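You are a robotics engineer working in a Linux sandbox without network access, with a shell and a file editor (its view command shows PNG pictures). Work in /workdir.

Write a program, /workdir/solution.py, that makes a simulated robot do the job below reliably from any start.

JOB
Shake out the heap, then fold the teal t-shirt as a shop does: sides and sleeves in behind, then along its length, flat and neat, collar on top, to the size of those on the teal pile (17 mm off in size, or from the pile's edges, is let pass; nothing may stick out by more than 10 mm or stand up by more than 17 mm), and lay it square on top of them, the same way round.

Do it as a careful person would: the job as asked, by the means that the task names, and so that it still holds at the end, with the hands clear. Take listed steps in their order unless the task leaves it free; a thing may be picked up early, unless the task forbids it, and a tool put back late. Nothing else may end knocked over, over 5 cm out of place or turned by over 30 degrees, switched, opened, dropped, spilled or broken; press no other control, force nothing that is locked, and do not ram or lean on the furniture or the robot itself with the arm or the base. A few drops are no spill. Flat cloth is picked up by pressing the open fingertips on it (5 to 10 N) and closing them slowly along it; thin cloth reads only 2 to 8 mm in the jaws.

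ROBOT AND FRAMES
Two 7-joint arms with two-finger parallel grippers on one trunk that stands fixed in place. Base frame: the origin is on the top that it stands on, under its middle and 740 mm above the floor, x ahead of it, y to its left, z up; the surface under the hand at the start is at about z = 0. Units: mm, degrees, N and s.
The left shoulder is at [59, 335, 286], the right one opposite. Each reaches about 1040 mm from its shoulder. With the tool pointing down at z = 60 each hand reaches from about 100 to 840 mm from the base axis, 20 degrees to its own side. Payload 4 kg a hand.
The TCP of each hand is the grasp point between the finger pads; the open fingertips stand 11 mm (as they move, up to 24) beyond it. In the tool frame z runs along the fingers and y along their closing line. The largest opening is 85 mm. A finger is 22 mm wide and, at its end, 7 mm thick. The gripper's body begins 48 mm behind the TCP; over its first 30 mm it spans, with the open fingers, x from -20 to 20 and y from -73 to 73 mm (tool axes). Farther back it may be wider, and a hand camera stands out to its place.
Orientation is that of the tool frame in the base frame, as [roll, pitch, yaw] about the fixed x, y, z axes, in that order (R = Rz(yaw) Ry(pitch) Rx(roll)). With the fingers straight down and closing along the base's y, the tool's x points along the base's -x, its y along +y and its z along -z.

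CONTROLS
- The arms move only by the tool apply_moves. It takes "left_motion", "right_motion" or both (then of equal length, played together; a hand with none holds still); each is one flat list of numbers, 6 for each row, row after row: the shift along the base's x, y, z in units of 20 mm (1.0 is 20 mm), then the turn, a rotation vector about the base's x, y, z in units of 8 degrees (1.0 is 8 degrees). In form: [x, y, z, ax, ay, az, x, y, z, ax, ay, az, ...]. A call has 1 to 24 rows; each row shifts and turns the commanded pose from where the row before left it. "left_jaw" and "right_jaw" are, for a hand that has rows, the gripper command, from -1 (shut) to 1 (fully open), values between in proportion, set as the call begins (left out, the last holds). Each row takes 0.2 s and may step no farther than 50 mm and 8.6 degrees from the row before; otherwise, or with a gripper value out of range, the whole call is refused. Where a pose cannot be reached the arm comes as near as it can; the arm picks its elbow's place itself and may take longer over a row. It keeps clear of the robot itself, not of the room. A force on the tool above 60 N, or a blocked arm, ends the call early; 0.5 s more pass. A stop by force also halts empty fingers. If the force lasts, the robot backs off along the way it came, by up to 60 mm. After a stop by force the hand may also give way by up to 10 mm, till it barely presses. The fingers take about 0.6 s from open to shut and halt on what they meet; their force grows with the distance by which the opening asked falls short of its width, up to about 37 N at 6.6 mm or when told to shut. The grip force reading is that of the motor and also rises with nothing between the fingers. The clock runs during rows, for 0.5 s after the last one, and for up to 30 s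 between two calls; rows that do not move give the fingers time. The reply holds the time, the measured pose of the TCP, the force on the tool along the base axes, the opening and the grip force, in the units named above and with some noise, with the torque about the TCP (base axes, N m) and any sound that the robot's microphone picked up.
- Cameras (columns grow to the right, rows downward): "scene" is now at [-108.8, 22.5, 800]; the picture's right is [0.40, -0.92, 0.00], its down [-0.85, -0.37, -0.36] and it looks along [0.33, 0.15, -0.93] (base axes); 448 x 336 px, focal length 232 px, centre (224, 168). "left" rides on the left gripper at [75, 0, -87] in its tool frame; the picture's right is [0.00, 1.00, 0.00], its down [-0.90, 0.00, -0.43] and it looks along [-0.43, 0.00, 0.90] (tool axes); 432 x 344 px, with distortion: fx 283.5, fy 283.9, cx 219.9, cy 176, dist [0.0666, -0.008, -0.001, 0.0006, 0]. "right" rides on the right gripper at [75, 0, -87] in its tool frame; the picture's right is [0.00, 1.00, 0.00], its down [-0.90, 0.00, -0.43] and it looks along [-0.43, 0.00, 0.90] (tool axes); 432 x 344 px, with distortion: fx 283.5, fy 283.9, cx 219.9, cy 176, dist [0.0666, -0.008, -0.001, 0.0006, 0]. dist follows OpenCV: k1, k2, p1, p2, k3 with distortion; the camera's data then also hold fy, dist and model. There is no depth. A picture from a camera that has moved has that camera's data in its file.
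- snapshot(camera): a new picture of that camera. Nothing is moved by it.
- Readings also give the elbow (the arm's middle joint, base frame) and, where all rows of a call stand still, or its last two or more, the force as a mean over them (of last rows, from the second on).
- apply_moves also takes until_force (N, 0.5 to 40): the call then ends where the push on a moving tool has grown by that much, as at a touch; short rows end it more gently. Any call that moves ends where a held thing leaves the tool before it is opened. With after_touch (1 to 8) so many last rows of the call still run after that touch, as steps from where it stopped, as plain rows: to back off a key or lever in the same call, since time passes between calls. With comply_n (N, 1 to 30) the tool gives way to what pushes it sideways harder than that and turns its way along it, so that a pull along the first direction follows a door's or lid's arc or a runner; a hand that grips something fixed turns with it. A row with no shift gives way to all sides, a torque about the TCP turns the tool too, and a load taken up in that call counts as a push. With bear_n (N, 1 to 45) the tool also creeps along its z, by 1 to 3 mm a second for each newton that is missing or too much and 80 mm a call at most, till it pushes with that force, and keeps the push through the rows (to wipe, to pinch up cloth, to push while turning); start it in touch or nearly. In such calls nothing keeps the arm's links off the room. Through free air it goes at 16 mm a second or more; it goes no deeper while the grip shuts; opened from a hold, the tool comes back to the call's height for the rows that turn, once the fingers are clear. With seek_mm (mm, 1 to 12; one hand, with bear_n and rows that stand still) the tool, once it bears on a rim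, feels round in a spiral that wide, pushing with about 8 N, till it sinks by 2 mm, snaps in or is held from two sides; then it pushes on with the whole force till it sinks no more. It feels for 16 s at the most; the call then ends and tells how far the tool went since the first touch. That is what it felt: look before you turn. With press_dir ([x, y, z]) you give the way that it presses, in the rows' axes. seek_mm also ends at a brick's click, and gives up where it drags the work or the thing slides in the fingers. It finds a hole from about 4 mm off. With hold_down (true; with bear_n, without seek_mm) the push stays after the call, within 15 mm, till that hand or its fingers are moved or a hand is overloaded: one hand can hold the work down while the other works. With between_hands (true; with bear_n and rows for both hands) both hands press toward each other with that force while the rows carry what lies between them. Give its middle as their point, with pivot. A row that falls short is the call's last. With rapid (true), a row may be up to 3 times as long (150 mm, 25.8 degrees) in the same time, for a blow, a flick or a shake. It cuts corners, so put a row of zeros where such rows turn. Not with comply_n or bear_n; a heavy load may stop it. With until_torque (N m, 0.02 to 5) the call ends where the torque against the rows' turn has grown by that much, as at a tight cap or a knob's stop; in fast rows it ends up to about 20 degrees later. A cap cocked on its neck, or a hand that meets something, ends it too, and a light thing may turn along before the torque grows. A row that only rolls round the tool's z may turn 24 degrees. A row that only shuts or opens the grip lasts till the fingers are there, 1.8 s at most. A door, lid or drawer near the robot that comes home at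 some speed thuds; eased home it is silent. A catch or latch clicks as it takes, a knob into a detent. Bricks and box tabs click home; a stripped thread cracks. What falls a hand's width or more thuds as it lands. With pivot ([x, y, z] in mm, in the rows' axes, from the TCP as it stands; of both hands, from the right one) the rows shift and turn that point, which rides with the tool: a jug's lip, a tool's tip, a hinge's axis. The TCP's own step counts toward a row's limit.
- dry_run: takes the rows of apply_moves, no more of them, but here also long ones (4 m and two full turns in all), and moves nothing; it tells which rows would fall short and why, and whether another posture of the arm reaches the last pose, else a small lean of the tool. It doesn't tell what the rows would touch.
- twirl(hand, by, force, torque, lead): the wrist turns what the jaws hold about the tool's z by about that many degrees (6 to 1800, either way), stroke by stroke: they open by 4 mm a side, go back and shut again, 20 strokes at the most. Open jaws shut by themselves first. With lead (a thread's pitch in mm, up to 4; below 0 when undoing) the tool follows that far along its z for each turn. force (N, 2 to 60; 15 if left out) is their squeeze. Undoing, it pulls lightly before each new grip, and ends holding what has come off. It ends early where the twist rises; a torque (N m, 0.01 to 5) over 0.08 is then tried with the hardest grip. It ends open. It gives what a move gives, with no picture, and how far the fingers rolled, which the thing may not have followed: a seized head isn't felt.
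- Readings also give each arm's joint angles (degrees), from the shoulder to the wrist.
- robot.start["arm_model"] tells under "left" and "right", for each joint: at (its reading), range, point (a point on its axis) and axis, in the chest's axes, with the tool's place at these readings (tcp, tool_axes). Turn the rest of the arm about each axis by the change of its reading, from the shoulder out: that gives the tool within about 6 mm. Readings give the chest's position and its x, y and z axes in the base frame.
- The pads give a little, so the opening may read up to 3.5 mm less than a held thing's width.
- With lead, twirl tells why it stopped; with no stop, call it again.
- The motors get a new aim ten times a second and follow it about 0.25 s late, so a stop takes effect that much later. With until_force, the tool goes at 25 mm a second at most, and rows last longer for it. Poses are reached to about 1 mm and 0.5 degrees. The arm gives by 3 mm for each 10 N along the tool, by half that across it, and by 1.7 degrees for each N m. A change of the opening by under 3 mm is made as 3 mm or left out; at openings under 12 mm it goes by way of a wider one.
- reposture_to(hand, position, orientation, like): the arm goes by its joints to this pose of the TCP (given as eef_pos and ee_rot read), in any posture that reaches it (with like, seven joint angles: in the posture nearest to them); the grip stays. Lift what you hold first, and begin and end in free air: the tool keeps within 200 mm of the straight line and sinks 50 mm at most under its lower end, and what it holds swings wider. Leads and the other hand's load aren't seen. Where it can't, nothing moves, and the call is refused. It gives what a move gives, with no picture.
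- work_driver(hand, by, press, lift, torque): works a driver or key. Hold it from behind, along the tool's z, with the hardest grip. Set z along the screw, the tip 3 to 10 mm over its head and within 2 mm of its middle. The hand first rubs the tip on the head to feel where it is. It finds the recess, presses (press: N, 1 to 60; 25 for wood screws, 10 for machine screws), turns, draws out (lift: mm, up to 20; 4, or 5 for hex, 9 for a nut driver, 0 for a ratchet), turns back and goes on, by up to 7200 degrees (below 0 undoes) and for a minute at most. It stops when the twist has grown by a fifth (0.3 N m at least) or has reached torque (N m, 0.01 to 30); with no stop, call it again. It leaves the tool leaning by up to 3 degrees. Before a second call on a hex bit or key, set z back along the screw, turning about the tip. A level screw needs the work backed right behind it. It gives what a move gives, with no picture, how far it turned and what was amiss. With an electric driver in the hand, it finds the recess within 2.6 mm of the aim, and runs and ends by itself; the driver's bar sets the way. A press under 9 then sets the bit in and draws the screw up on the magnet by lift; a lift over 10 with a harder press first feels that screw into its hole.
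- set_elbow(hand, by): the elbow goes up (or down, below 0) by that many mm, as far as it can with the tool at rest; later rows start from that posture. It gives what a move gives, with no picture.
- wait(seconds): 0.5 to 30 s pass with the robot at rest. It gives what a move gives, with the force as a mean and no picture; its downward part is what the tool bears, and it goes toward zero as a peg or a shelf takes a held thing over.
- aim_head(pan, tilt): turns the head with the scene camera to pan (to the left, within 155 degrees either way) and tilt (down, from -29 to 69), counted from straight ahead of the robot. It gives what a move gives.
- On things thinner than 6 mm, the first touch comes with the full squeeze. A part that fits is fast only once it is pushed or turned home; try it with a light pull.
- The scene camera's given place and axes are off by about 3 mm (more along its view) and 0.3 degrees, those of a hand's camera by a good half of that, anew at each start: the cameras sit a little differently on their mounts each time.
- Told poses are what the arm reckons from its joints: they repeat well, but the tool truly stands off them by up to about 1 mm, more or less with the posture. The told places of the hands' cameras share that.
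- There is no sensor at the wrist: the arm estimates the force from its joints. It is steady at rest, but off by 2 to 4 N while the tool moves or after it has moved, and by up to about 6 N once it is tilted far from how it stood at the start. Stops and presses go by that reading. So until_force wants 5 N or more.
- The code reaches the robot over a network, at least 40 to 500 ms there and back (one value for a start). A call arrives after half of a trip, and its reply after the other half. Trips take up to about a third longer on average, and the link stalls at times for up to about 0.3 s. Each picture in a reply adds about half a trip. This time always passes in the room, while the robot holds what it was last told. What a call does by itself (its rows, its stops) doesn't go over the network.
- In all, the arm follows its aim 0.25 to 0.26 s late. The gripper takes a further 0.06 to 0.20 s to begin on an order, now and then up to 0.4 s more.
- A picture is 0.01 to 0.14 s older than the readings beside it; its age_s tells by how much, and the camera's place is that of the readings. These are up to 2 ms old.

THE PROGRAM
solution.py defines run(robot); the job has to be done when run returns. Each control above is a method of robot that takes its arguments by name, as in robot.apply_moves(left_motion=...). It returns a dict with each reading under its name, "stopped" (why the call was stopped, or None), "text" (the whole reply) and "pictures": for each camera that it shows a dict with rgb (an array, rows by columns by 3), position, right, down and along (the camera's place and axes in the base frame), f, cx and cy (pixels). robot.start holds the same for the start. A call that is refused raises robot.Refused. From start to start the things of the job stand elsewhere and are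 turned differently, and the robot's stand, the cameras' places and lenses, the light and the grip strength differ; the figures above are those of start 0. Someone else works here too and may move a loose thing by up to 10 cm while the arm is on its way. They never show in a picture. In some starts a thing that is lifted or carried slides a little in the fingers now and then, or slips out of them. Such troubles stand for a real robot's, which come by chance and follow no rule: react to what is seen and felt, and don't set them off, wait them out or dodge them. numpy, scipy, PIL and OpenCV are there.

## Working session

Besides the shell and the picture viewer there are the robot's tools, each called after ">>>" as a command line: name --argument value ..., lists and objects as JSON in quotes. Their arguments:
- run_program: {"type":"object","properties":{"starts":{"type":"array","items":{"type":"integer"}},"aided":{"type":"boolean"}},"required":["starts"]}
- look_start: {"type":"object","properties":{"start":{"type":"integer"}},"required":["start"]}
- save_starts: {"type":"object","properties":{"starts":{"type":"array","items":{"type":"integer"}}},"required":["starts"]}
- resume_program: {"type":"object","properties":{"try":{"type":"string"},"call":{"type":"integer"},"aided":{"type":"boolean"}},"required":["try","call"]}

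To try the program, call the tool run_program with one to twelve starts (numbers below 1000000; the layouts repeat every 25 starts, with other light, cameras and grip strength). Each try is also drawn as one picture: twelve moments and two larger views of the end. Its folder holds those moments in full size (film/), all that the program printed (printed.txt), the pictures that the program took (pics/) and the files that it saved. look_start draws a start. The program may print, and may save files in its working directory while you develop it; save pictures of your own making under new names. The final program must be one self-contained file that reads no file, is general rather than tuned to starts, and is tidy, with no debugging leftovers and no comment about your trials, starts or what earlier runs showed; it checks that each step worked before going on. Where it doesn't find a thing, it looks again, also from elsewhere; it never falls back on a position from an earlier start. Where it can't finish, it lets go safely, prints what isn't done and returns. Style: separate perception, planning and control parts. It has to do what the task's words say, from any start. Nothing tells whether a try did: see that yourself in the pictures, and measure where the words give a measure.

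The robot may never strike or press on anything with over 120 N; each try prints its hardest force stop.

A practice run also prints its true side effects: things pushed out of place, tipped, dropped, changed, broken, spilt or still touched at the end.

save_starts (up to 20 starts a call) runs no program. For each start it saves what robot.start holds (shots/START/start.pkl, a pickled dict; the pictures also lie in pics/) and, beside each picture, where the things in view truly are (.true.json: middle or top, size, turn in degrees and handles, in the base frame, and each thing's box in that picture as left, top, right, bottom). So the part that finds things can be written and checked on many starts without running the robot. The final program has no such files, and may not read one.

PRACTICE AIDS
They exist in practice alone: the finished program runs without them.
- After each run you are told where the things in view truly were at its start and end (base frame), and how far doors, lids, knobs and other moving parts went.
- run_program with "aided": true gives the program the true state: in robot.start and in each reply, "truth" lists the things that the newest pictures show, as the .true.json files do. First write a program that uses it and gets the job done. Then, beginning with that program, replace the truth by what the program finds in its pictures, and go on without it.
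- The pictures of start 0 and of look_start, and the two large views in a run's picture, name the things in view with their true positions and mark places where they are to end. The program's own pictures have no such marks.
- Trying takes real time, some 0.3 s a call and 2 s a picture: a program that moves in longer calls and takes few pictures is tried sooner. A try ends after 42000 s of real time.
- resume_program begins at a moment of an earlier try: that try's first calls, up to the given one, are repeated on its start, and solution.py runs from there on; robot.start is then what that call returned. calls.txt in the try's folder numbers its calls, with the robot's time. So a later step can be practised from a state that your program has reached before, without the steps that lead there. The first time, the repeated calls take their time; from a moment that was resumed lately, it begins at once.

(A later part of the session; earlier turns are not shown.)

```bash
cd /workdir; cat dev/src/a_head.py dev/src/b_see.py
```

```text
"""Shake out a heaped t-shirt, fold it as a shop does and lay it on the pile.

Lengths are in mm and angles in degrees, in the robot's base frame.
"""
import itertools
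from contextlib import suppress
from dataclasses import dataclass, replace

import cv2
import numpy as np
from scipy import ndimage
from scipy.spatial.transform import Rotation

HANDS = ("left", "right")
SIDE = {"left": 1, "right": -1}
OTHER = {"left": "right", "right": "left"}
SHOULDER = {"left": np.array([60.0, 330.0, 286.0]), "right": np.array([60.0, -330.0, 286.0])}
WRIST_TO_TCP = 310.0
CAMERA_ON_TOOL = np.array([75.0, 0.0, -87.0])
CAMERA_TILT = 25.5
CLEAR_VIEW = 9.5
WIDE_OPEN = 85.0
HEAP_OPENING = 46.0


class Setback(Exception):
    """A step did not give what it should."""


class Missed(Setback):
    """A pinch did not take. Nothing was lifted, so the step can be begun again."""


def unit(v):
    v = np.asarray(v, float)
    return v / max(np.linalg.norm(v), 1e-9)


def heading(angle):
    return np.array([np.cos(np.radians(angle)), np.sin(np.radians(angle))])


def bearing(v):
    return float(np.degrees(np.arctan2(v[1], v[0])))


def left_of(v):
    return np.array([-v[1], v[0]])


def wrap(angle):
    return (angle + 180.0) % 360.0 - 180.0


def distance(a, b):
    return float(np.linalg.norm(np.asarray(a, float) - b))


# A pose is [x, y, z, yaw, lean_x, lean_y]. The yaw is counted on through full
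# turns, and the lean is the way in which the fingers point off the vertical.
FINGERS_DOWN = Rotation.from_euler("xyz", [180, 0, 180], degrees=True)


def pose(xy, z, yaw, lean=(0.0, 0.0)):
    return np.array([xy[0], xy[1], z, yaw, lean[0], lean[1]], float)


def leaning(lean):
    lean = np.asarray(lean, float)
    return Rotation.from_rotvec(np.stack([lean[..., 1], -lean[..., 0], 0 * lean[..., 0]], axis=-1), degrees=True)


def rotation_of(p):
    return leaning(p[..., 4:]) * Rotation.from_rotvec(p[..., 3:4] * [0.0, 0.0, 1.0], degrees=True) * FINGERS_DOWN


def shifted(p, xy=(0.0, 0.0), z=0.0):
    return p + np.array([xy[0], xy[1], z, 0.0, 0.0, 0.0])


def along_fingers(p, by):
    return p[..., :3] + by * leaning(p[..., 4:]).apply([0.0, 0.0, -1.0])


def wrist_of(p):
    return along_fingers(p, -WRIST_TO_TCP)


def side_of(hand, up):
    """1 if this hand is to the left of a shirt whose collar points `up`, else -1."""
    return SIDE[hand] * int(np.sign(up[0]))


# --------------------------------------------------------------------------
# Perception
# --------------------------------------------------------------------------

CELL = 2.0
MAP_ORIGIN = np.array([-60.0, -720.0])
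MAP_SHAPE = (390, 770)
MAP_XY = MAP_ORIGIN + CELL * np.stack(np.indices(MAP_SHAPE), axis=-1)
TEAL_ON_TABLE = 0.22
TEAL_ON_GREEN = 0.34


def disc(radius):
    size = 2 * int(round(radius / CELL)) + 1
    return cv2.getStructuringElement(cv2.MORPH_ELLIPSE, (size, size))


def grown(mask, by):
    operation = cv2.dilate if by > 0 else cv2.erode
    return operation(mask.astype(np.uint8), disc(abs(by))) > 0


def cells(xy):
    index = np.round((np.asarray(xy) - MAP_ORIGIN) / CELL).astype(int)
    return tuple(np.clip(index[..., k], 0, MAP_SHAPE[k] - 1) for k in (0, 1))


def area_of(mask):
    return float(mask.sum()) * CELL ** 2


def polygon_mask(corners):
    mask = np.zeros(MAP_SHAPE, np.uint8)
    cv2.fillPoly(mask, [np.round((np.asarray(corners) - MAP_ORIGIN) / CELL).astype(np.int32)[:, ::-1]], 1)
    return mask > 0


def mirrored(mask, through, across):
    return mask[cells(MAP_XY - 2 * ((MAP_XY - through) @ across)[..., None] * across)]


def largest_part(mask):
    labels, count = ndimage.label(mask)
    if count == 0:
        return mask
    return labels == 1 + np.argmax(np.bincount(labels.ravel())[1:])


def tip_length(opening):
    """How far the fingertips stand beyond the TCP."""
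    link = 57.0
    return 24.0 - 0.93 * (link - np.sqrt(link ** 2 - (opening / 2.0 - 5.0) ** 2))


def table_tint(pixels):
    """The colour in which a camera shows the table, which has the most blue of all large things."""
    low, high = np.percentile(pixels[:, 2], (72, 92))
    table = pixels[(pixels[:, 2] >= low) & (pixels[:, 2] <= high)]
    return np.median(table / table[:, 1:2], axis=0)


def table_white(pixels, tint):
    """The table's colour and brightness in one picture."""
    table = pixels[(abs(pixels / pixels[:, 1:2] - tint).max(axis=1) < 0.08) & (pixels[:, 1] > 60)]
    if len(table) < 200:
        return tint * 1.5 * np.median(pixels[:, 1])
    blue = table[:, 2] / table[:, 1]
    table = table[blue > np.percentile(blue, 75) - 0.05]
    return np.median(table[table[:, 1] >= np.median(table[:, 1])], axis=0)


class View:
    """One picture, white-balanced on the table, with the robot masked out. Without a tint it has to show much table."""

    def __init__(self, picture, camera, state, tint=None):
        self.place = np.array(picture["position"], float)
        self.axes = np.array([picture["right"], picture["down"], picture["along"]], float)
        self.lens = np.array([[picture["f"], 0, picture["cx"] - 0.5],
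                              [0, picture.get("fy", picture["f"]), picture["cy"] - 0.5], [0, 0, 1]])
        self.distortion = np.array(picture.get("dist", np.zeros(5)), float)
        self.camera = camera
        raw = np.asarray(picture["rgb"], np.float32)
        self.hidden = self.robot_mask(raw.shape[:2], state)
        pixels = cv2.blur(raw, (5, 5))[~self.hidden][::5] + 1.0
        self.tint = table_tint(pixels) if tint is None else tint
        self.rgb = raw / table_white(pixels, self.tint)
        red, green, blue = np.moveaxis(cv2.GaussianBlur(self.rgb, (0, 0), 0.7), -1, 0)
        green = green + 0.02
        self.teal = (blue - red) / green
        self.red, self.blue, self.bright = red / green, blue / green, green
        self.cloth = self.with_print(self.teal_pixels())

    def teal_pixels(self):
        """Next to the green mat the colour has to be clearer than next to the grey table."""
        smooth = cv2.blur(self.teal, (5, 5))
        green = (smooth > 0.08) & (smooth < 0.27) & (cv2.blur(self.blue, (5, 5)) < 0.935) & (self.bright > 0.2)
        green = ndimage.binary_dilation(ndimage.binary_opening(green, np.ones((7, 7))), iterations=6)
        teal = (self.teal > np.where(green, TEAL_ON_GREEN, TEAL_ON_TABLE)) & ~self.hidden
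        return teal & ndimage.binary_dilation(ndimage.binary_opening(smooth > TEAL_ON_GREEN), iterations=4)

    def with_print(self, teal):
        """Adds to the teal the patches of print that lie in it or on its edge."""
        printed = (self.bright > 0.2) & ((self.red > 1.3) | (self.blue < 0.6) | (self.red > 1.15) & (self.blue > 0.95))
        patches, count = ndimage.label(ndimage.binary_dilation(printed & ~self.hidden, iterations=3))
        cloth = teal.copy()
        for label, box in enumerate(ndimage.find_objects(patches), 1):
            box = tuple(slice(max(side.start - 3, 0), side.stop + 3) for side in box)
            patch = patches[box] == label
            rim = ndimage.binary_dilation(patch, iterations=2) & ~patch & ~self.hidden[box]
            if rim.any() and teal[box][rim].mean() > 0.45:
                cloth[box] |= ndimage.binary_erosion(patch, iterations=2)
        cloth = cv2.morphologyEx(cloth.astype(np.uint8), cv2.MORPH_CLOSE, np.ones((3, 3), np.uint8))
        return ndimage.binary_fill_holes(cloth)

    def project(self, points):
        x, y, depth = np.moveaxis((np.asarray(points, float) - self.place) @ self.axes.T, -1, 0)
        ahead = depth > 5.0
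        x, y = x / np.maximum(depth, 5.0), y / np.maximum(depth, 5.0)
        k1, k2, p1, p2, k3 = self.distortion
        r2 = np.minimum(x * x + y * y, 3.0)
        scale = 1 + r2 * (k1 + r2 * (k2 + r2 * k3))
        u = x * scale + 2 * p1 * x * y + p2 * (r2 + 2 * x * x)
        v = y * scale + 2 * p2 * x * y + p1 * (r2 + 2 * y * y)
        pixels = np.stack([u, v], axis=-1) * self.lens.diagonal()[:2] + self.lens[:2, 2]
        return np.where(ahead[..., None], np.clip(pixels, -3000, 3000), -3000.0)

    def rays(self, pixels):
        flat = cv2.undistortPoints(np.array(pixels, float).reshape(-1, 1, 2), self.lens, self.distortion)[:, 0]
        return np.c_[flat, np.ones(len(flat))] @ self.axes

    def at_height(self, pixels, z):
        rays = self.rays(pixels)
        return self.place[:2] + rays[:, :2] * (z - self.place[2]) / rays[:, 2:]

    def robot_mask(self, shape, state):
        mask = np.zeros(shape, np.uint8)
        links = [([0, 0, 0], [0, 0, 10], 52), ([0, 0, 0], [-10, 0, 330], 46), ([-10, 0, 330], [-100, 0, 650], 28)]
        for hand in HANDS:
            tcp = np.array(state[hand + "_eef_pos"], float)
            turn = Rotation.from_euler("xyz", state[hand + "_ee_rot"], degrees=True)
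            wrist, elbow = tcp + turn.apply([0, 0, -WRIST_TO_TCP]), state[hand + "_elbow"]
            links += [(SHOULDER[hand] * [1, 1, 0], SHOULDER[hand], 50), (SHOULDER[hand], elbow, 62)]
            if hand != self.camera:
                links += [(elbow, wrist, 58), (wrist, tcp + turn.apply([0, 0, -50]), 90)]
                continue
            opening = state[hand + "_grip_width"]
            inner, tip = opening / 2.0 - 2.0, tip_length(opening) + 2.0
            outline = [(13, inner, tip), (13, inner + 12, tip), (20, inner + 26, tip - 38),
                       (13, inner, tip - 42), (21, inner + 36, -48), (21, inner - 8, -48)]
            for side in (-1, 1):
                corners = [(sign * x, side * y, z) for x, y, z in outline for sign in (-1, 1)]
                pixels = self.project(tcp + turn.apply(corners)).astype(np.int32)
                cv2.fillConvexPoly(mask, cv2.convexHull(pixels), 1)
        for start, end, radius in links:
            balls = np.linspace(start, end, 16)
            depths = (balls - self.place) @ self.axes[2]
            for pixel, depth in zip(self.project(balls), depths):
                if depth > radius:
                    cv2.circle(mask, (int(pixel[0]), int(pixel[1])), int(self.lens[0, 0] * radius / depth), 1, -1)
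        return mask > 0

    def on_plane(self, z, *layers):
        """Maps layers of the picture onto a level plane; the first result tells what is seen."""
        pixels = self.project(np.dstack([MAP_XY, np.full(MAP_SHAPE, z)])).astype(np.float32)
        maps = [cv2.remap(layer.astype(np.float32), pixels, None, cv2.INTER_LINEAR)
                for layer in (~self.hidden,) + layers]
        return [maps[0] > 0.99] + maps[1:]

    def print_drops(self):
        """The middles of the print's yellow, pink and orange drops: one triple for each print."""
        on_cloth = self.cloth & (self.bright > 0.3)
        colours = [(self.red > 0.95) & (self.red < 1.35) & (self.blue < 0.55),
                   (self.red > 1.15) & (self.blue > 0.95), (self.red > 1.45) & (self.blue < 0.8)]
        cut_off = ndimage.binary_dilation(self.hidden, iterations=3, border_value=1)
        found = []
        for colour in colours:
            count, labels, stats, middles = cv2.connectedComponentsWithStats((colour & on_cloth).astype(np.uint8))
            found.append([middles[i] for i in range(1, count)
                          if stats[i, cv2.CC_STAT_AREA] >= 25 and not cut_off[labels == i].any()])
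        return [np.array(three) for three in itertools.product(*found)
                if distance((three[0] + three[2]) / 2, three[1]) < 0.15 * distance(three[0], three[2]) < 20]


def teal_footprint(views, z=2.0):
    """What is teal on the table in every view that sees it, and what is seen at all."""
    seen_any, teal_all = np.zeros(MAP_SHAPE, bool), np.ones(MAP_SHAPE, bool)
    for view in views:
        seen, teal = view.on_plane(z, view.cloth)
        seen_any |= seen
        teal_all &= (teal > 0.45) | ~seen
    return seen_any & teal_all, seen_any


def teal_from_above(views, z):
    """What is teal at this height, each place taken from the view that is most nearly over it."""
    best, teal = np.full(MAP_SHAPE, np.inf), np.zeros(MAP_SHAPE, bool)
    for view in views:
        seen, level = view.on_plane(z, view.cloth)
        off = np.linalg.norm(MAP_XY - view.place[:2], axis=-1) / (view.place[2] - z)
        better = seen & (off < best)
        best[better], teal[better] = off[better], level[better] > 0.45
    return teal, np.isfinite(best)


def clutter(views):
    """Where things of a warm colour lie, which the table, the mat and the shirts have not."""
    votes, looks = np.zeros(MAP_SHAPE), np.zeros(MAP_SHAPE)
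    for view in views:
        warm = (view.blue < 0.62) & (view.red > 0.95) & ~view.cloth
        seen, share = view.on_plane(15.0, warm)
        votes += seen * share
        looks += seen
    return grown(grown((votes > 0.5 * looks) & (looks > 0), -6), 6)


def wall_distance(views):
    """Where the table ends ahead of the robot."""
    found = []
    for view in views:
        seen, blue = view.on_plane(0.0, view.blue)
        wall = seen & (blue < 0.88) & (blue > 0.62) & (abs(MAP_XY[..., 1]) < 400)
        step = ndimage.correlate1d(np.where(wall, 1.0, -1.0 * (seen & (blue > 0.88))), [-1] * 12 + [1] * 12, axis=0)
        step[MAP_XY[..., 0] < 520] = 0
        found += list(MAP_XY[step.argmax(axis=0), 0, 0][step.max(axis=0) >= 20])
    return float(np.median(found)) if len(found) > 30 else None


def outline_of(mask):
    """The outline of a part of the map, anticlockwise, with a point every CELL mm."""
    smooth = cv2.GaussianBlur(mask.astype(np.float32), (0, 0), 0.8) > 0.5
    contours, _ = cv2.findContours(smooth.astype(np.uint8), cv2.RETR_EXTERNAL, cv2.CHAIN_APPROX_NONE)
    if not contours or max(map(len, contours)) < 20:
        raise Setback("the shirt is not to be seen")
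    points = MAP_ORIGIN + CELL * max(contours, key=len)[:, 0, ::-1]
    if cv2.contourArea(points.astype(np.float32), True) < 0:
        points = points[::-1]
    points = ndimage.gaussian_filter1d(points, 1.0, axis=0, mode="wrap")
    closed = np.vstack([points, points[:1]])
    along = np.r_[0, np.cumsum(np.linalg.norm(np.diff(closed, axis=0), axis=1))]
    even = np.arange(0, along[-1], CELL)
    return np.c_[np.interp(even, along, closed[:, 0]), np.interp(even, along, closed[:, 1])]


@dataclass
class Oblong:
    """A folded shirt: `up` points to its collar."""
    middle: np.ndarray
    up: np.ndarray
    width: float
    length: float
    top: float

    def point(self, along, across):
        return self.middle + along * self.up + across * left_of(self.up)

    def local(self, xy):
        return (xy - self.middle) @ np.c_[self.up, left_of(self.up)]

    def mask(self, margin=0.0):
        a, b = self.length / 2 + margin, self.width / 2 + margin
        return polygon_mask([self.point(a, b), self.point(-a, b), self.point(-a, -b), self.point(a, -b)])


def crossing(views, pixels):
    """The point nearest to the rays through these pixels."""
    matrix, vector = np.zeros((3, 3)), np.zeros(3)
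    for view, pixel in zip(views, pixels):
        ray = unit(view.rays([pixel])[0])
        across = np.eye(3) - np.outer(ray, ray)
        matrix += across
        vector += across @ view.place
    return np.linalg.solve(matrix, vector)


def raised_print(views):
    """The drops of the print that lies highest, from all views of it; None if there are too few."""
    sights = [(view, drops) for view in views for drops in view.print_drops()]

    def meeting(some):
        return np.array([crossing([view for view, _ in some], [drops[k] for _, drops in some]) for k in range(3)])

    def agreeing(points, some):
        return [(view, drops) for view, drops in some if abs(view.project(points) - drops).max() < 5]

    pairs = [pair for pair in itertools.combinations(sights, 2)
             if distance(pair[0][0].place[:2], pair[1][0].place[:2]) > 80 and len(agreeing(meeting(pair), pair)) == 2]
    if not pairs:
        return None
    return meeting(agreeing(max(map(meeting, pairs), key=lambda points: points[:, 2].mean()), sights))


def print_near(view, xy, z):
    """The drops of the print nearest to this place, if it lies at this height; None if none is near."""
    found = [np.c_[view.at_height(drops, z), np.full(3, z)] for drops in view.print_drops()]
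    found = [drops for drops in found if distance(drops[1, :2], xy) < 150]
    return min(found, key=lambda drops: distance(drops[1, :2], xy), default=None)


def collar_way(drops):
    return -left_of(unit(drops[0, :2] - drops[2, :2]))


def reach_in(mask, start, direction):
    """How far the mask goes on from the start in this direction."""
    steps = np.arange(0.0, 520.0)
    return steps[np.argmin(np.r_[mask[cells(start + steps[:-1, None] * direction)], False])]


def fit_oblong(mask, inside, up, top):
    """Fits the oblong with straight sides and a straight foot that holds the point `inside`."""
    for _ in range(3):
        left = left_of(up)
        foot = np.median([reach_in(mask, inside + s * left, -up) for s in np.arange(-60.0, 61.0, 6.0)])
        head = np.percentile([reach_in(mask, inside + s * left, up) for s in np.arange(-70.0, 71.0, 4.0)], 90)
        stations = np.arange(20.0 - foot, max(head - 40.0, 100.0 - foot), 5.0)
        sides = [np.array([reach_in(mask, inside + s * up, sign * left) for s in stations]) for sign in (1, -1)]
        slopes = [sign * np.median((side[12:] - side[:-12]) / 60.0) for sign, side in zip((1, -1), sides)]
        on_left, on_right = np.median(sides[0]), np.median(sides[1])
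        inside = inside + up * (head - foot) / 2 + left * (on_left - on_right) / 2
        up = unit(up + np.mean(slopes) * left)
    return Oblong(inside, up, on_left + on_right, head + foot, top)


def folded_in(shirt, up):
    return fit_oblong(shirt, outline_of(shirt).mean(axis=0), up, 20.0)


def pile_in(view, drops):
    """The top shirt of the pile, from a view straight down on it and its print's drops.

    The print lies on the shirt's middle line, so teal that has no mirror image
    across that line belongs to something else.
    """
    top, middle, up = float(drops[:, 2].mean()), drops[1, :2], collar_way(drops)
    mask, _ = teal_from_above([view], top - 4.0)
    return fit_oblong(mask & grown(mirrored(mask, middle, left_of(up)), 8), middle, up, top)


def sticking_out(mask, shape):
    """How far the mask reaches beyond the oblong."""
    beyond = abs(shape.local(outline_of(mask))) - [shape.length / 2, shape.width / 2]
    return float(beyond.max())


def on_pile(view, pile):
    """The outline of the shirt on the pile, from a view straight down on it."""
    teal, _ = teal_from_above([view], pile.top + 20.0)
    return largest_part(grown(grown(teal & pile.mask(60.0), 10), -10))


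def side_on_pile(view, pile, side):
    """How far the top layer reaches to one side at the shoulders, and how much shows beyond it.

    Where a lower layer shows, the top layer's edge draws a dark line on it.
    """
    s, t = np.meshgrid(np.arange(44.0, 73.0, 2.0), np.arange(58.0, 135.0), indexing="ij")
    spots = np.dstack([pile.point(s[..., None], side * t[..., None]), np.full(s.shape, pile.top + 22.0)])
    pixels = view.project(spots).astype(np.float32)
    bright, cloth = [cv2.remap(layer.astype(np.float32), pixels, None, cv2.INTER_LINEAR) for layer in (view.bright, view.cloth)]
    bright = ndimage.gaussian_filter(np.log(bright + 0.01), (1.5, 0.5))
    outer = np.argmax(np.c_[cloth < 0.5, np.ones(len(s))], axis=1)
    falls = np.argmax(np.c_[bright[:, :-5] - bright[:, 5:] > 0.12, np.ones(len(s))], axis=1) + 8
    edge = np.minimum(outer, falls)
    return float(t[0, 0] + np.median(edge)), float(np.median(outer - edge))


def misfit(view, pile):
    """How far the top layer's shoulders are too far to the left, and the most that shows beside them."""
    (left, beyond_left), (right, beyond_right) = [side_on_pile(view, pile, side) for side in (1, -1)]
    return (left - right) / 2 + (beyond_right - beyond_left) / 3, max(beyond_left, beyond_right)


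def has_moved(shirt, views):
    """Whether much of what was teal is now seen to be bare."""
    teal, seen = teal_footprint(views)
    bare = grown(shirt, -10) & seen & ~teal
    return area_of(grown(bare, -4)) > 1200.0


@dataclass
class Room:
    wall: float
    clutter: np.ndarray
    pile: Oblong


def loose_teal(teal, room):
    """The shirt: the largest teal part that is not the pile."""
    return largest_part(grown(grown(teal & ~room.pile.mask(20.0), -5), 5) & teal)


def beside_pile(view, pile):
    """Takes the pile, with all that it hides, out of what the view sees."""
    box = [np.r_[pile.point(a * (pile.length / 2 + 12), b * (pile.width / 2 + 14)), z]
           for a in (-1, 1) for b in (-1, 1) for z in (0.0, pile.top)]
    covered = np.zeros(view.hidden.shape, np.uint8)
    cv2.fillConvexPoly(covered, cv2.convexHull(view.project(box).astype(np.int32)), 1)
    view.hidden = view.hidden | (covered > 0)
    return view


@dataclass
class Spread:
    """A shirt that lies flat: s counts from the hem to the collar, t to the left of its middle line."""
    hem: np.ndarray
    up: np.ndarray
    length: float
    half: float
    outline: np.ndarray

    def point(self, s, t):
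        return self.hem + s * self.up + t * left_of(self.up)

    def local(self, xy):
        return (xy - self.hem) @ np.c_[self.up, left_of(self.up)]

    def edge(self, side, first, last):
        """The points (s, t) of the outline's left (1) or right (-1) side, every 5 mm."""
        points = self.local(self.outline)
        stations = np.arange(first, last, 5.0)
        near = abs(points[:, 0] - stations[:, None]) < 2.5
        if not near.any(axis=1).all() or len(stations) < 2:
            raise Setback("the shirt does not lie spread")
        return np.c_[stations, side * np.where(near, side * points[:, 1], -np.inf).max(axis=1)]

    def edge_line(self, side, first, last):
        """That side's distance from the middle line, as a straight line in s."""
        s, t = self.edge(side, first, last).T
        return np.poly1d(np.polyfit(s, side * t, 1))

    def followed(self, shirt, side):
        """The same shirt as it lies now, going by a side that was left alone."""
        now = replace(self, outline=outline_of(shirt))
        moved = side * (now.edge_line(side, 60, 220) - self.edge_line(side, 60, 220))
        return replace(now, hem=now.point(0, moved[0]), up=unit(now.up + moved[1] * left_of(now.up)))


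def spread_in(shirt, up):
    """Fits the middle line to the straight sides next to the hem; `up` is the rough way to the collar."""
    outline = outline_of(shirt)
    flat = Spread(outline.mean(axis=0), np.asarray(up, float), 0.0, 0.0, outline)
    for _ in range(3):
        s, t = flat.local(outline).T
        on_hem = (abs(t) < 60) & (s < s.min() + 60)
        if not on_hem.any():
            raise Setback("the shirt does not lie spread")
        hem = np.median(s[on_hem])
        left, right = flat.edge(1, hem + 40, hem + 220), flat.edge(-1, hem + 40, hem + 220)
        middle = (left[:, 1] + right[:, 1]) / 2
        slope = np.median(middle[18:] - middle[:-18]) / 90.0
        origin = flat.point(hem, np.median(middle - slope * (left[:, 0] - hem)))
        flat = Spread(origin, unit(flat.up + slope * left_of(flat.up)), s.max() - hem,
                      float(np.median(left[:, 1] - right[:, 1])) / 2, outline)
    return flat


def flat_in(shirt):
    """The shirt if it lies flat with its hem to the wall: even, whole and of a shirt's build. Else None."""
    try:
        flat = spread_in(shirt, (-1.0, 0.0))
    except Setback:
        return None
    even = area_of(shirt & mirrored(shirt, flat.hem, left_of(flat.up))) > 0.935 * area_of(shirt)
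    whole = 0.96 < area_of(shirt) / (2 * flat.half * flat.length) < 1.1
    build = 1.23 < flat.length / (2 * flat.half) < 1.45
    return flat if even and whole and build and abs(wrap(bearing(flat.up) - 180.0)) < 15.0 else None


def roughness_in(views, flat):
    """How strongly wrinkles shade the flat shirt; each view tells for the half that it is over."""
    s, t = np.meshgrid(np.arange(20.0, flat.length - 90.0, CELL), np.arange(0.0, 120.0, CELL), indexing="ij")
    shading = []
    for view in views:
        side = np.sign(flat.local(view.place[:2])[1])
        _, bright = view.on_plane(4.0, np.log(view.bright))
        fine = ndimage.gaussian_filter(bright, 1.5) - ndimage.gaussian_filter(bright, 6.0)
        shading.append(abs(fine[cells(flat.point(s[..., None], side * t[..., None]))]))
    return float(np.percentile(shading, 90))


@dataclass
class Hem:
    """A straight edge between two corners, left and right as seen from inside the shirt."""
    left: np.ndarray
    right: np.ndarray

    @property
    def out(self):
        return -left_of(unit(self.left - self.right))


def prints_in(views):
    """The drops of each print that is seen on the table."""
    return [view.at_height(drops, 8.0) for view in views for drops in view.print_drops()]


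def hem_in(shirt, prints, pile, way=None):
    """The edge that is most like a hem: straight, square at its ends, long enough and far from the print. Else None."""
    if area_of(shirt) < 1.5 * pile.width * pile.length:
        return None
    outline = outline_of(shirt)
    best, least = None, 40.0
    for angle in np.arange(-180.0, 180.0, 4.0) if way is None else bearing(way) + np.arange(-24.0, 25.0, 4.0):
        first, last = [np.argmax(outline @ heading(angle + aside)) for aside in (-31.0, 31.0)]
        hem = Hem(outline[last], outline[first])
        length = distance(hem.left, hem.right)
        if not 1.33 < length / pile.width < 1.9 or any((hem.left - drops[1]) @ hem.out < 150.0 for drops in prints):
            continue
        edge = np.roll(outline, -first, axis=0)[:(last - first) % len(outline)]
        inside = (hem.left + hem.right) / 2 - 50.0 * hem.out
        behind = sum(reach_in(shirt, inside, side * left_of(hem.out)) for side in (-1, 1))
        fault = abs((edge - hem.right) @ hem.out).max() + 0.3 * abs(behind - length) + 0.5 * abs(wrap(angle - bearing(hem.out)))
        if fault < least:
            best, least = hem, fault
    return best


def front_is_up(prints, hem):
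    """Whether the print stands upright over this hem."""
    return any(collar_way(drops) @ hem.out < -0.7 for drops in prints)
```

```bash
cd /workdir; cat dev/src/c_plan.py dev/src/d_control.py
```

```text
# --------------------------------------------------------------------------
# Planning
# --------------------------------------------------------------------------

UPPER_ARM, FOREARM = 420.8, 314.4
LONGEST_REACH = 945.0
BITE = 16.0
WORK_X = 380.0
TAPER = 0.035
LEANS = np.array([v for v in itertools.product(np.arange(-63.0, 64.0, 3.0), repeat=2) if np.hypot(*v) <= 63])
TRUNK_RADIUS, BASE_RADIUS = 66.0, 61.0
BALL_RADII = np.array([11, 11, 20, 20, 30, 46, 48, 50, 54, 58, 54, 54, 58, 62, 60, 60], float)
HAND_BALLS = 10


def azimuth(hand, xy):
    way = np.asarray(xy)[..., :2] - SHOULDER[hand][:2]
    return np.degrees(np.arctan2(way[..., 1], way[..., 0]))


def in_roll_range(hand, xy, yaw):
    """The same yaw, counted so that it lies within the range of the wrist's roll."""
    out = azimuth(hand, xy)
    return out + SIDE[hand] * ((SIDE[hand] * (yaw - out)) % 360.0)


def roll_room(hand, poses):
    """How far the yaw is from the ends of the wrist's roll."""
    return 180.0 - abs(SIDE[hand] * (poses[..., 3] - azimuth(hand, wrist_of(poses))) - 180.0)


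def elbow_for(hand, wrist):
    """The elbow's highest place."""
    span = wrist - SHOULDER[hand]
    far = np.linalg.norm(span, axis=-1, keepdims=True)
    out = span / far
    along = (UPPER_ARM ** 2 - FOREARM ** 2 + far ** 2) / (2 * far)
    up = ([0.0, 0.0, 1.0] - out * out[..., 2:]) / np.sqrt(np.maximum(1 - out[..., 2:] ** 2, 1e-6))
    return SHOULDER[hand] + along * out + np.sqrt(np.maximum(UPPER_ARM ** 2 - along ** 2, 100.0)) * up


def upright_joints(hand, p):
    """The joint angles for a pose, with the elbow at its highest."""
    mirror = np.diag([1.0, SIDE[hand], 1.0])
    wrist = wrist_of(p)
    elbow = elbow_for(hand, wrist)
    turn = SIDE[hand] * azimuth(hand, wrist)
    out = np.r_[heading(azimuth(hand, wrist)), 0.0]
    upper, fore = [np.degrees(np.arctan2(link @ out, link[2])) for link in (elbow - SHOULDER[hand], wrist - elbow)]
    forearm = Rotation.from_euler("ZY", [turn, fore], degrees=True)
    twist, bend, roll = (forearm.inv() * Rotation.from_matrix(mirror @ rotation_of(p).as_matrix() @ mirror)).as_euler("ZYZ", degrees=True)
    return np.array([-turn, upper, 0.0, fore - upper, twist, bend, wrap(roll + 180.0)])


def balls_of(hand, poses, opening):
    """The middles of the balls that stand for hand and arm in each of the poses."""
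    tip, knuckle = opening / 2.0, opening / 2.0 + 22.0
    on_tool = np.array([[0, tip, 12], [0, -tip, 12], [0, knuckle, -45], [0, -knuckle, -45], [78, 0, -98],
                        [0, 0, -100], [0, 0, -150], [0, 0, -200], [0, 0, -255], [0, 0, -WRIST_TO_TCP]])
    on_hand = poses[:, None, :3] + np.einsum("nij,kj->nki", rotation_of(poses).as_matrix(), on_tool)
    wrist = on_hand[:, -1]
    elbow = elbow_for(hand, wrist)
    on_arm = [wrist + share * (elbow - wrist) for share in (0.25, 0.5, 0.75, 1.0)]
    on_arm += [elbow + share * (SHOULDER[hand] - elbow) for share in (0.25, 0.5)]
    return np.concatenate([on_hand, np.stack(on_arm, axis=1)], axis=1)


def strain(hand, poses, balls, room):
    """For each pose: by how much it is out of easy reach, or too near the wall, the posts or the pile."""
    wrist, elbow = balls[:, HAND_BALLS - 1], balls[:, HAND_BALLS + 3]
    span = wrist - SHOULDER[hand]
    far = np.linalg.norm(span, axis=1)
    bend = np.degrees(np.arccos(np.clip(((wrist - elbow) * (poses[:, :3] - wrist)).sum(axis=1) / FOREARM / WRIST_TO_TCP, -1, 1)))
    faults = [255.0 - far, far - 714.0, bend - 108.0, 150.0 - np.hypot(span[:, 0], span[:, 1]), -60.0 - span[:, 0],
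              16.0 - roll_room(hand, poses)]
    centres, radii = balls[:, :HAND_BALLS], BALL_RADII[:HAND_BALLS]
    posts = [(np.zeros(2), TRUNK_RADIUS), (SHOULDER[hand][:2], BASE_RADIUS), (SHOULDER[OTHER[hand]][:2], BASE_RADIUS + 13.0)]
    gaps = [np.linalg.norm(centres[..., :2] - middle, axis=-1) - radius for middle, radius in posts]
    if room:
        pile = room.pile
        local = abs(pile.local(centres[..., :2]))
        beyond = np.dstack([local - [pile.length / 2 + 8, pile.width / 2 + 10], centres[..., 2] - pile.top - 6])
        gaps += [room.wall - 6.0 - centres[..., 0], np.linalg.norm(np.maximum(beyond, 0.0), axis=-1)]
    faults.append(3.0 - np.min(np.array(gaps) - radii, axis=(0, 2)))
    return np.maximum(faults, 0.0).sum(axis=0)


def choose(choices, opening, room):
    """Takes for each hand, out of (poses, costs), the cheapest that fit together; also gives their strain."""
    ranked = {}
    for hand, (poses, costs) in choices.items():
        balls = balls_of(hand, poses, opening)
        strains = strain(hand, poses, balls, room)
        order = np.argsort(costs + 100.0 * strains)[:240]
        ranked[hand] = (poses[order], costs[order], strains[order], balls[order].astype(np.float32))
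    if len(ranked) == 1:
        return {hand: poses[0] for hand, (poses, *_) in ranked.items()}, ranked[hand][2][0]
    left, right = ranked["left"], ranked["right"]
    best = (np.inf, 0, 0, 0.0)
    for i, balls in enumerate(left[3]):
        if left[1][i] + 100.0 * left[2][i] + right[1].min() >= best[0]:
            break
        apart = np.linalg.norm(balls[:, None] - right[3][:, None], axis=-1) - BALL_RADII[:, None] - BALL_RADII
        strains = left[2][i] + right[2] + np.maximum(22.0 - apart.min(axis=(1, 2)), 0.0)
        costs = left[1][i] + right[1] + 100.0 * strains
        best = min(best, (costs.min(), i, int(costs.argmin()), strains[costs.argmin()]))
    return {"left": left[0][best[1]], "right": right[0][best[2]]}, best[3]


def reaching(wanted, room, opening=0.0, lever=np.zeros((2, 2))):
    """The poses at the wanted places, with as little change of lean and yaw as the arms need.

    A hand that leans stands back by `lever` times the level part of its fingers' direction.
    """
    choices = {}
    for hand, p in wanted.items():
        poses = np.tile(p, (len(LEANS) + 1, 1))
        poses[1:, 4:] = LEANS
        poses[:, :2] -= (along_fingers(poses, 1.0)[:, :2] - p[:2]) @ lever
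        out = azimuth(hand, wrist_of(poses))
        poses[:, 3] = out + SIDE[hand] * np.clip(SIDE[hand] * (p[3] - out), 24.0, 336.0)
        change = np.linalg.norm(poses[:, 4:] - p[4:], axis=1)
        choices[hand] = (poses, change + 0.02 * change ** 2 + 0.5 * abs(poses[:, 3] - p[3]))
    return choose(choices, opening, room)[0]


def ways_through(wanted, room, opening=0.0, **options):
    """`reaching` for every step of the wanted ways."""
    steps = [reaching(dict(zip(wanted, poses)), room, opening, **options) for poses in zip(*wanted.values())]
    return {hand: [step[hand] for step in steps] for hand in wanted}


def camera_poses(places, height, room, towards=None, yaws=None):
    """Poses with each hand's camera over its place and what it looks towards clear of the fingers."""
    choices = {}
    for hand, xy in places.items():
        aside = np.zeros(2) if towards is None else np.degrees(np.arctan(np.subtract(towards, xy) / height))
        wanted = yaws[hand] if yaws else azimuth(hand, xy) + 180.0
        turns = np.arange(-180.0, 180.0, 10.0)
        poses = np.array([pose(xy, height, in_roll_range(hand, xy, wanted + turn),
                               heading(wanted + turn) * (CLEAR_VIEW - CAMERA_TILT) + aside) for turn in turns])
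        poses[:, :3] -= rotation_of(poses).apply(CAMERA_ON_TOOL)
        choices[hand] = (poses, abs(turns) + 3.0 * np.maximum(50.0 - roll_room(hand, poses), 0.0))
    return reaching(choose(choices, WIDE_OPEN, room)[0], room, WIDE_OPEN)


def rest_pose(hand):
    return pose((340.0, SIDE[hand] * 520.0), 380.0, SIDE[hand] * 200.0)


@dataclass
class Pinch:
    """Where to pinch, along which line to close, and how much that line matters."""
    xy: np.ndarray
    closing: np.ndarray
    weight: float = 1.0
    z: float = 0.0
    yaw: float = None
    lean: tuple = (0.0, 0.0)


def pinch_poses(pinches, opening, room):
    """The poses in which the open fingertips just touch down for these pinches, and their strain."""
    choices = {}
    for hand, pinch in pinches.items():
        turn, tilt = [grid.ravel() for grid in np.meshgrid(np.arange(0.0, 360.0, 10.0), np.arange(-45.0, 46.0, 3.0))]
        yaw = in_roll_range(hand, pinch.xy, turn + bearing(pinch.closing) + 90.0)
        ahead, tip, angle = heading(yaw).T, tip_length(opening), np.radians(tilt)
        back = tip * np.sin(angle) - 11.0 * np.cos(angle) * np.tanh(tilt / 10.0)
        poses = np.c_[pinch.xy - back[:, None] * ahead, pinch.z + tip * np.cos(angle) + 11.0 * abs(np.sin(angle)),
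                      yaw, tilt[:, None] * ahead]
        off = np.linalg.norm(poses[:, 4:] - pinch.lean, axis=1)
        costs = off + 0.02 * off ** 2 + pinch.weight * abs(wrap(2 * turn)) / 2
        costs += 0.5 * np.maximum(45.0 - roll_room(hand, poses), 0.0)
        costs += 0.02 * abs(yaw - SIDE[hand] * 180.0) if pinch.yaw is None else 0.3 * abs(yaw - pinch.yaw)
        choices[hand] = (poses, costs)
    return choose(choices, opening, room)


def work_line(room):
    """The y along which the shirt can be spread, hem to the wall, clear of everything else."""
    taken = MAP_XY[room.clutter | room.pile.mask(10.0)]
    taken = taken[(taken[:, 0] > 90) & (taken[:, 0] < room.wall - 50)]
    half = np.where(taken[:, 0] < 320, 225.0, 180.0)
    lines = np.arange(-240.0, 241.0, 5.0)
    overlap = np.array([np.max(half - abs(taken[:, 1] - y)) for y in lines])
    return float(lines[np.argmin(3.0 * np.maximum(overlap, 0.0) + abs(lines))])


@dataclass
class Lay:
    """What is known of the shirt from how it was last laid down."""
    fresh_ends: tuple = tuple(range(0, 180, 10))
    hem_way: np.ndarray = None
    times_by_hem: int = 0
    front_up: bool = False


def farthest_grips(shirt, room, bearings):
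    """Two pinches just inside the outline, as far apart along one of these bearings as the hands can have them."""
    inner = outline_of(largest_part(grown(shirt, -22)))[::3]
    middle = inner.mean(axis=0)
    free = (np.linalg.norm(inner, axis=1) > 108) & ~room.pile.mask(32.0)[cells(inner)]
    fit = {hand: free & (np.linalg.norm(inner - SHOULDER[hand][:2], axis=1) > 95) for hand in HANDS}
    apart = inner[:, None] - inner[None]
    score = abs(apart @ heading(np.array(bearings))).max(axis=-1)
    score *= np.outer(fit["left"], fit["right"]) * (apart[..., 1] > 0.2 * np.linalg.norm(apart, axis=-1))
    while score.max() > 90:
        chosen = dict(zip(HANDS, np.unravel_index(np.argmax(score), score.shape)))
        pinches = {hand: Pinch(inner[i], inner[i] - middle, 0.15) for hand, i in chosen.items()}
        poses, strained = pinch_poses(pinches, HEAP_OPENING, room)
        if strained < 1.0:
            return poses
        near = {hand: np.linalg.norm(inner - inner[i], axis=1) < (10.0 if hand == "left" else 30.0) for hand, i in chosen.items()}
        score *= ~np.outer(near["left"], near["right"])
    raise Setback("there is no place where both hands can take the shirt")


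def hem_pinches(hem, swapped):
    """Pinches at the corners of the hem; with the hands swapped, the shirt comes to lie on its other face."""
    corners = dict(zip(HANDS, (hem.right, hem.left) if swapped else (hem.left, hem.right)))
    across = unit(corners["left"] - corners["right"])
    return {hand: Pinch(corner - 13.0 * hem.out - 16.0 * SIDE[hand] * across, hem.out,
                        yaw=SIDE[hand] * 270.0 + wrap(bearing(across) - 90.0)) for hand, corner in corners.items()}


@dataclass
class Lane:
    """A line over the table along which the hands go side by side, `half` either side of it."""
    middle: np.ndarray
    way: np.ndarray
    half: float
    yaws: dict

    def through(self, *points):
        """The wanted ways through these (distance from the middle, height)."""
        return {hand: [pose(self.middle + ahead * self.way + SIDE[hand] * self.half * left_of(unit(self.way)), z, yaw)
                       for ahead, z in points] for hand, yaw in self.yaws.items()}


def lane_for(poses, line, way):
    """The lane across the work line's middle for two hands that hold the shirt in these poses."""
    across = poses["left"][:2] - poses["right"][:2]
    turn = wrap(bearing(left_of(way)) - bearing(across))
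    return Lane(np.array([WORK_X, line]), np.array(way), np.linalg.norm(across) / 2 - 2.0,
                {hand: p[3] + turn for hand, p in poses.items()})


def side_crease(pile):
    """How far from the middle line a side is to be creased, for each s. The hem end is narrower, to stay hidden."""
    return np.poly1d([TAPER, pile.width / 2 + 2.0 - 330.0 * TAPER])


@dataclass
class Turnover:
    """One hand's part in a fold: it pinches a flap and takes it over an arch till its fingertips are at `tips`."""
    pinch: Pinch
    tips: np.ndarray
    height: float
    lean: np.ndarray

    def way_from(self, start):
        end = self.tips - leaning(self.lean).apply([0.0, 0.0, -tip_length(0.0)])
        way = []
        for angle in np.linspace(0.0, np.pi, 7):
            share = (1 - np.cos(angle)) / 2
            place = start[:3] + share * (end - start[:3]) + [0.0, 0.0, self.height * np.sin(angle)]
            way.append(pose(place, place[2], start[3], (1 - share) * start[4:] + share * self.lean))
        return way


def side_fold(flat, hand, crease):
    """The flaps' pinches, the places that they go to and the heights on the way, for the side next to this hand.

    That hand takes the sleeve and the other the hem; `crease` tells for each s how far from the middle it is to run.
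    """
    side = side_of(hand, flat.up)
    sleeve = flat.edge(side, flat.length - 150, flat.length - 50) * [1, side]
    body = np.median(flat.edge(side, 10.0, 40.0)[:, 1] * side)
    spots = {hand: sleeve[sleeve[:, 1] > sleeve[:, 1].max() - 8].mean(axis=0) - [0.0, 18.0],
             OTHER[hand]: (20.0, min(flat.half - 18.0, body - 8.0))}
    outward = side * left_of(flat.up)
    return {h: Turnover(Pinch(flat.point(s, side * t), outward), np.r_[flat.point(s, side * (2 * crease(s) + 36.0 - t)), 20.0],
                        0.8 * (t - crease(s) - 10.0), 50.0 * outward) for h, (s, t) in spots.items()}


def length_fold(strip, length):
    """The same for the fold that brings the hem to the shoulders and leaves this length."""
    first = 14.0
    last = 2 * (strip.length - length - 26.0) - first
    asides = {hand: (strip.half - 32.0) * side_of(hand, strip.up) for hand in HANDS}
    return {hand: Turnover(Pinch(strip.point(first, t), strip.up, yaw=SIDE[hand] * 270.0), np.r_[strip.point(last, t), 24.0],
                           0.4 * (last - first), -12.0 * strip.up) for hand, t in asides.items()}


def foot_pinches(folded, shirt, inset):
    """Two pinches through all layers, this far in from the fold at the folded shirt's foot."""
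    pinches = {}
    for hand, yaw, lean in (("left", 270.0, (0.0, 0.0)), ("right", -90.0, (0.0, 15.0))):
        aside = side_of(hand, folded.up) * (folded.width / 2 - 24.0)
        foot = np.median([reach_in(shirt, folded.point(0.0, aside + t), -folded.up) for t in (-8.0, 0.0, 8.0)])
        pinches[hand] = Pinch(folded.point(inset - foot, aside), folded.up, 3.0, yaw=yaw, lean=lean)
    return pinches


def laying_ways(pile, length, bites, room):
    """The ways that draw a folded shirt, hanging by its foot, over the pile's collar edge and lay it down.

    `bites` tells for each hand where on the pile the cloth in its jaws is to come to lie.
    """
    hang = length - 37.0
    low = hang - 25.0
    steps = [(hang + 55.0, hang + 30.0), (hang + 55.0, low), (low, low)]
    steps += [(share * low, 20.0 + share * (low - 20.0)) for share in (0.66, 0.33, 0.0)]
    yaws = {"left": bearing(pile.up) + 270.0, "right": bearing(pile.up) - 90.0}
    wanted = {hand: [] for hand in HANDS}
    for ahead, above in steps:
        aside = 0.0
        while distance(pile.point(*bites["right"] + [ahead, aside]), SHOULDER["right"][:2]) > LONGEST_REACH and aside > -120.0:
            aside -= 5.0
        for hand in HANDS:
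            wanted[hand].append(pose(pile.point(*bites[hand] + [ahead, aside]), pile.top + 32.0 + above, yaws[hand]))
    return ways_through(wanted, room, lever=BITE * np.eye(2) + 28.0 * np.outer(pile.up, pile.up))


def squared(p, pile, off):
    """Where a hand that presses on the shirt on the pile has to go to turn its shoulders back about its foot."""
    foot = pile.point(-pile.length / 2, 0.0)
    turn = -(1.25 * off + 2.0 * np.sign(off)) / (pile.length / 2 + 58.0)
    return p + np.r_[turn * left_of(p[:2] - foot), 0.0, np.degrees(turn), 0.0, 0.0]


def swing(starts, ends, stride=110.0):
    """The wanted ways between two pairs of poses that keep the left hand well out from its shoulder.

    Close over the shoulder the arm would turn by its elbow, which then stands in the way of the other.
    """
    count = int(np.ceil(distance(starts["left"][:2], ends["left"][:2]) / stride))
    ways = {hand: [] for hand in HANDS}
    for share in np.arange(0.5, count) / count:
        poses = {hand: starts[hand] + share * (ends[hand] - starts[hand]) for hand in HANDS}
        ahead, aside = poses["left"][:2] - SHOULDER["left"][:2]
        out = max(np.sqrt(max(400.0 ** 2 - aside ** 2, 0.0)) - ahead, 0.0)
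        for hand in HANDS:
            ways[hand].append(shifted(poses[hand], (out, 0.0)))
    return ways


# --------------------------------------------------------------------------
# Control
# --------------------------------------------------------------------------

OUT_OF_REACH = "out of reach"
SLIPPED = "left the tool"


class Arms:
    """Moves the hands through poses and keeps track of what was commanded."""

    def __init__(self, robot):
        self.robot = robot
        self.state = robot.start
        self.aim = {}
        self.jaws = {}
        self.tints = {}
        for hand in HANDS:
            self.adopt_measured(hand)

    def position(self, hand):
        return np.array(self.state[hand + "_eef_pos"], float)

    def force(self, hand):
        return np.array(self.state[hand + "_force"], float)

    def width(self, hand):
        return float(self.state[hand + "_grip_width"])

    def holds(self, hand):
        return self.jaws.get(hand) == 0.0 and self.width(hand) > 0.5

    def check_hold(self, hands):
        if not all(self.holds(hand) for hand in hands):
            raise Setback("the shirt has slipped out of a hand")

    def adopt_measured(self, hand):
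        turn = Rotation.from_euler("xyz", self.state[hand + "_ee_rot"], degrees=True)
        fingers = turn.apply([0.0, 0.0, 1.0])
        lean = unit(fingers[:2]) * np.degrees(np.arccos(np.clip(-fingers[2], -1, 1)))
        yaw = (leaning(lean).inv() * turn * FINGERS_DOWN.inv()).as_rotvec(degrees=True)[2]
        place = self.position(hand)
        roll = self.state[hand + "_joint angles"][6]
        near = azimuth(hand, place) + SIDE[hand] * (180.0 - roll)
        self.aim[hand] = pose(place, place[2], near + wrap(yaw - near), lean)

    def call(self, control, **arguments):
        reply = getattr(self.robot, control)(**arguments)
        if "left_eef_pos" in reply:
            self.state = reply
        return reply

    def sample(self, ways, step, turn):
        """Cuts the ways of both hands into rows that are played together."""
        ways = {hand: np.vstack([self.aim[hand], way]) for hand, way in ways.items()}
        counts = 1
        for way in ways.values():
            d = np.diff(way, axis=0)
            need = np.maximum(np.linalg.norm(d[:, :3], axis=1) / step,
                              (np.abs(d[:, 3]) + np.hypot(d[:, 4], d[:, 5])) / turn)
            counts = np.maximum(counts, np.ceil(need - 1e-6).astype(int))
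        return {hand: [way[0]] + [a + (b - a) * (i + 1) / n
                                  for a, b, n in zip(way, way[1:], counts) for i in range(n)]
                for hand, way in ways.items()}

    @staticmethod
    def rows(poses):
        flat = []
        for a, b in zip(poses, poses[1:]):
            turn = (rotation_of(b) * rotation_of(a).inv()).as_rotvec(degrees=True)
            flat += [float(v) for v in np.r_[(b - a)[:3] / 20.0, turn / 8.0]]
        return flat

    def move(self, ways, step=45.0, rapid=False, jaws=None, **options):
        """Plays the ways; returns None, or why they were not completed."""
        if rapid:
            options["rapid"] = True
        samples = self.sample(ways, step, 24.0 if rapid else 8.0)
        for hand, opening in (jaws or {}).items():
            options[hand + "_jaw"] = float(np.clip(2.0 * opening / WIDE_OPEN - 1.0, -1, 1))
            self.jaws[hand] = opening
        count = len(next(iter(samples.values()))) - 1
        for first in range(0, count, 24):
            part = {hand: poses[first:first + 25] for hand, poses in samples.items()}
            reply = self.call("apply_moves", **{h + "_motion": self.rows(p) for h, p in part.items()}, **options)
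            self.aim.update({hand: poses[-1].copy() for hand, poses in part.items()})
            trouble = reply["stopped"] or (OUT_OF_REACH if OUT_OF_REACH in reply["text"] else None)
            if trouble or "bear_n" in options:
                for hand in ways:
                    self.adopt_measured(hand)
            if trouble:
                return trouble
        return None

    def off(self, ways):
        """How far the hands are from each step of their ways."""
        return np.max([np.linalg.norm(np.array(way)[:, :3] - self.position(hand), axis=1) for hand, way in ways.items()], axis=0)

    def go(self, ways, holding=True, **options):
        """Like move, for ways that have to be completed; a pose on the way that is out of reach is passed over."""
        ways = {hand: np.atleast_2d(way) for hand, way in ways.items()}
        while True:
            trouble = self.move(ways, **options)
            if not trouble:
                return
            off = self.off(ways)
            passable = trouble == OUT_OF_REACH or (SLIPPED in trouble and not holding)
            if passable and off[-1] < 6.0:
                return
            if not passable or off.argmin() == len(off) - 1:
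                raise Setback(trouble)
            ways = {hand: way[off.argmin() + 1:] for hand, way in ways.items()}

    def straighten(self, hand):
        """Brings the elbow back to its highest place if it has wandered; for free air only."""
        p = self.aim[hand]
        joints = upright_joints(hand, p)
        if abs(joints - self.state[hand + "_joint angles"])[:3].max() > 14.0:
            try:
                self.call("reposture_to", hand=hand, position=p[:3].tolist(), like=joints.tolist(),
                          orientation=rotation_of(p).as_euler("xyz", degrees=True).tolist())
            except self.robot.Refused:
                return
            self.adopt_measured(hand)

    def travel(self, poses, opening=None):
        """Takes empty hands through free air; if they are held up, by way of their resting places."""
        jaws = None if opening is None else {hand: opening for hand in poses}
        if self.move(poses, step=110.0, rapid=True, jaws=jaws):
            self.rest_both()
            for hand, p in poses.items():
                self.move({hand: shifted(p, z=max(250.0 - p[2], 0.0))}, step=110.0, rapid=True)
                self.straighten(hand)
                self.go({hand: p})

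    def rest(self, hand):
        here = self.aim[hand]
        if distance(here[:3], rest_pose(hand)[:3]) < 5.0:
            return
        self.move({hand: [shifted(here, z=max(220.0 - here[2], 0.0)), rest_pose(hand)]}, step=110.0, rapid=True)
        self.straighten(hand)

    def rest_both(self):
        """The hand that reaches farther over to the other side goes first."""
        for hand in sorted(HANDS, key=lambda hand: SIDE[hand] * self.aim[hand][1]):
            self.rest(hand)

    def set_jaws(self, hands, opening, rise=0.6, rows=4):
        self.go({hand: [shifted(self.aim[hand], z=rise * (i + 1) / rows) for i in range(rows)] for hand in hands},
                holding=False, jaws={hand: opening for hand in hands})

    def view(self, camera):
        picture = self.call("snapshot", camera=camera)["pictures"][camera]
        view = View(picture, camera, self.state, self.tints.get(camera))
        self.tints[camera] = view.tint
        return view

    def look_from(self, poses):
        self.travel(poses, WIDE_OPEN)
        views = [self.view(hand) for hand in poses]
        for hand in poses:
            self.straighten(hand)
        return views

    def press(self, poses, force=9.0):
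        """Lowers the fingertips on to the cloth till they push with about this force."""
        self.go({hand: [shifted(p, z=40.0), shifted(p, z=9.0)] for hand, p in poses.items()}, holding=False)
        for _ in range(3):
            ways = {}
            for hand, p in poses.items():
                felt, height = self.force(hand)[2], self.aim[hand][2] - p[2]
                step = -8.5 if felt < 4.0 and height > 5.0 else (felt - force) * 0.3
                if abs(step) > 1.0 and height + step > -3.5:
                    ways[hand] = shifted(self.aim[hand], z=step)
            if not ways:
                break
            self.go(ways, holding=False)

    def feel(self, hand, p, depth, force=7.0):
        """Lowers the fingertips from this pose till they push with this force; tells how far they went."""
        self.go({hand: p}, holding=False)
        free = self.force(hand)[2]
        for down in np.arange(4.0, depth, 4.0):
            self.go({hand: shifted(p, z=-down)}, holding=False)
            if self.force(hand)[2] - free > force:
                return down
        return depth
```

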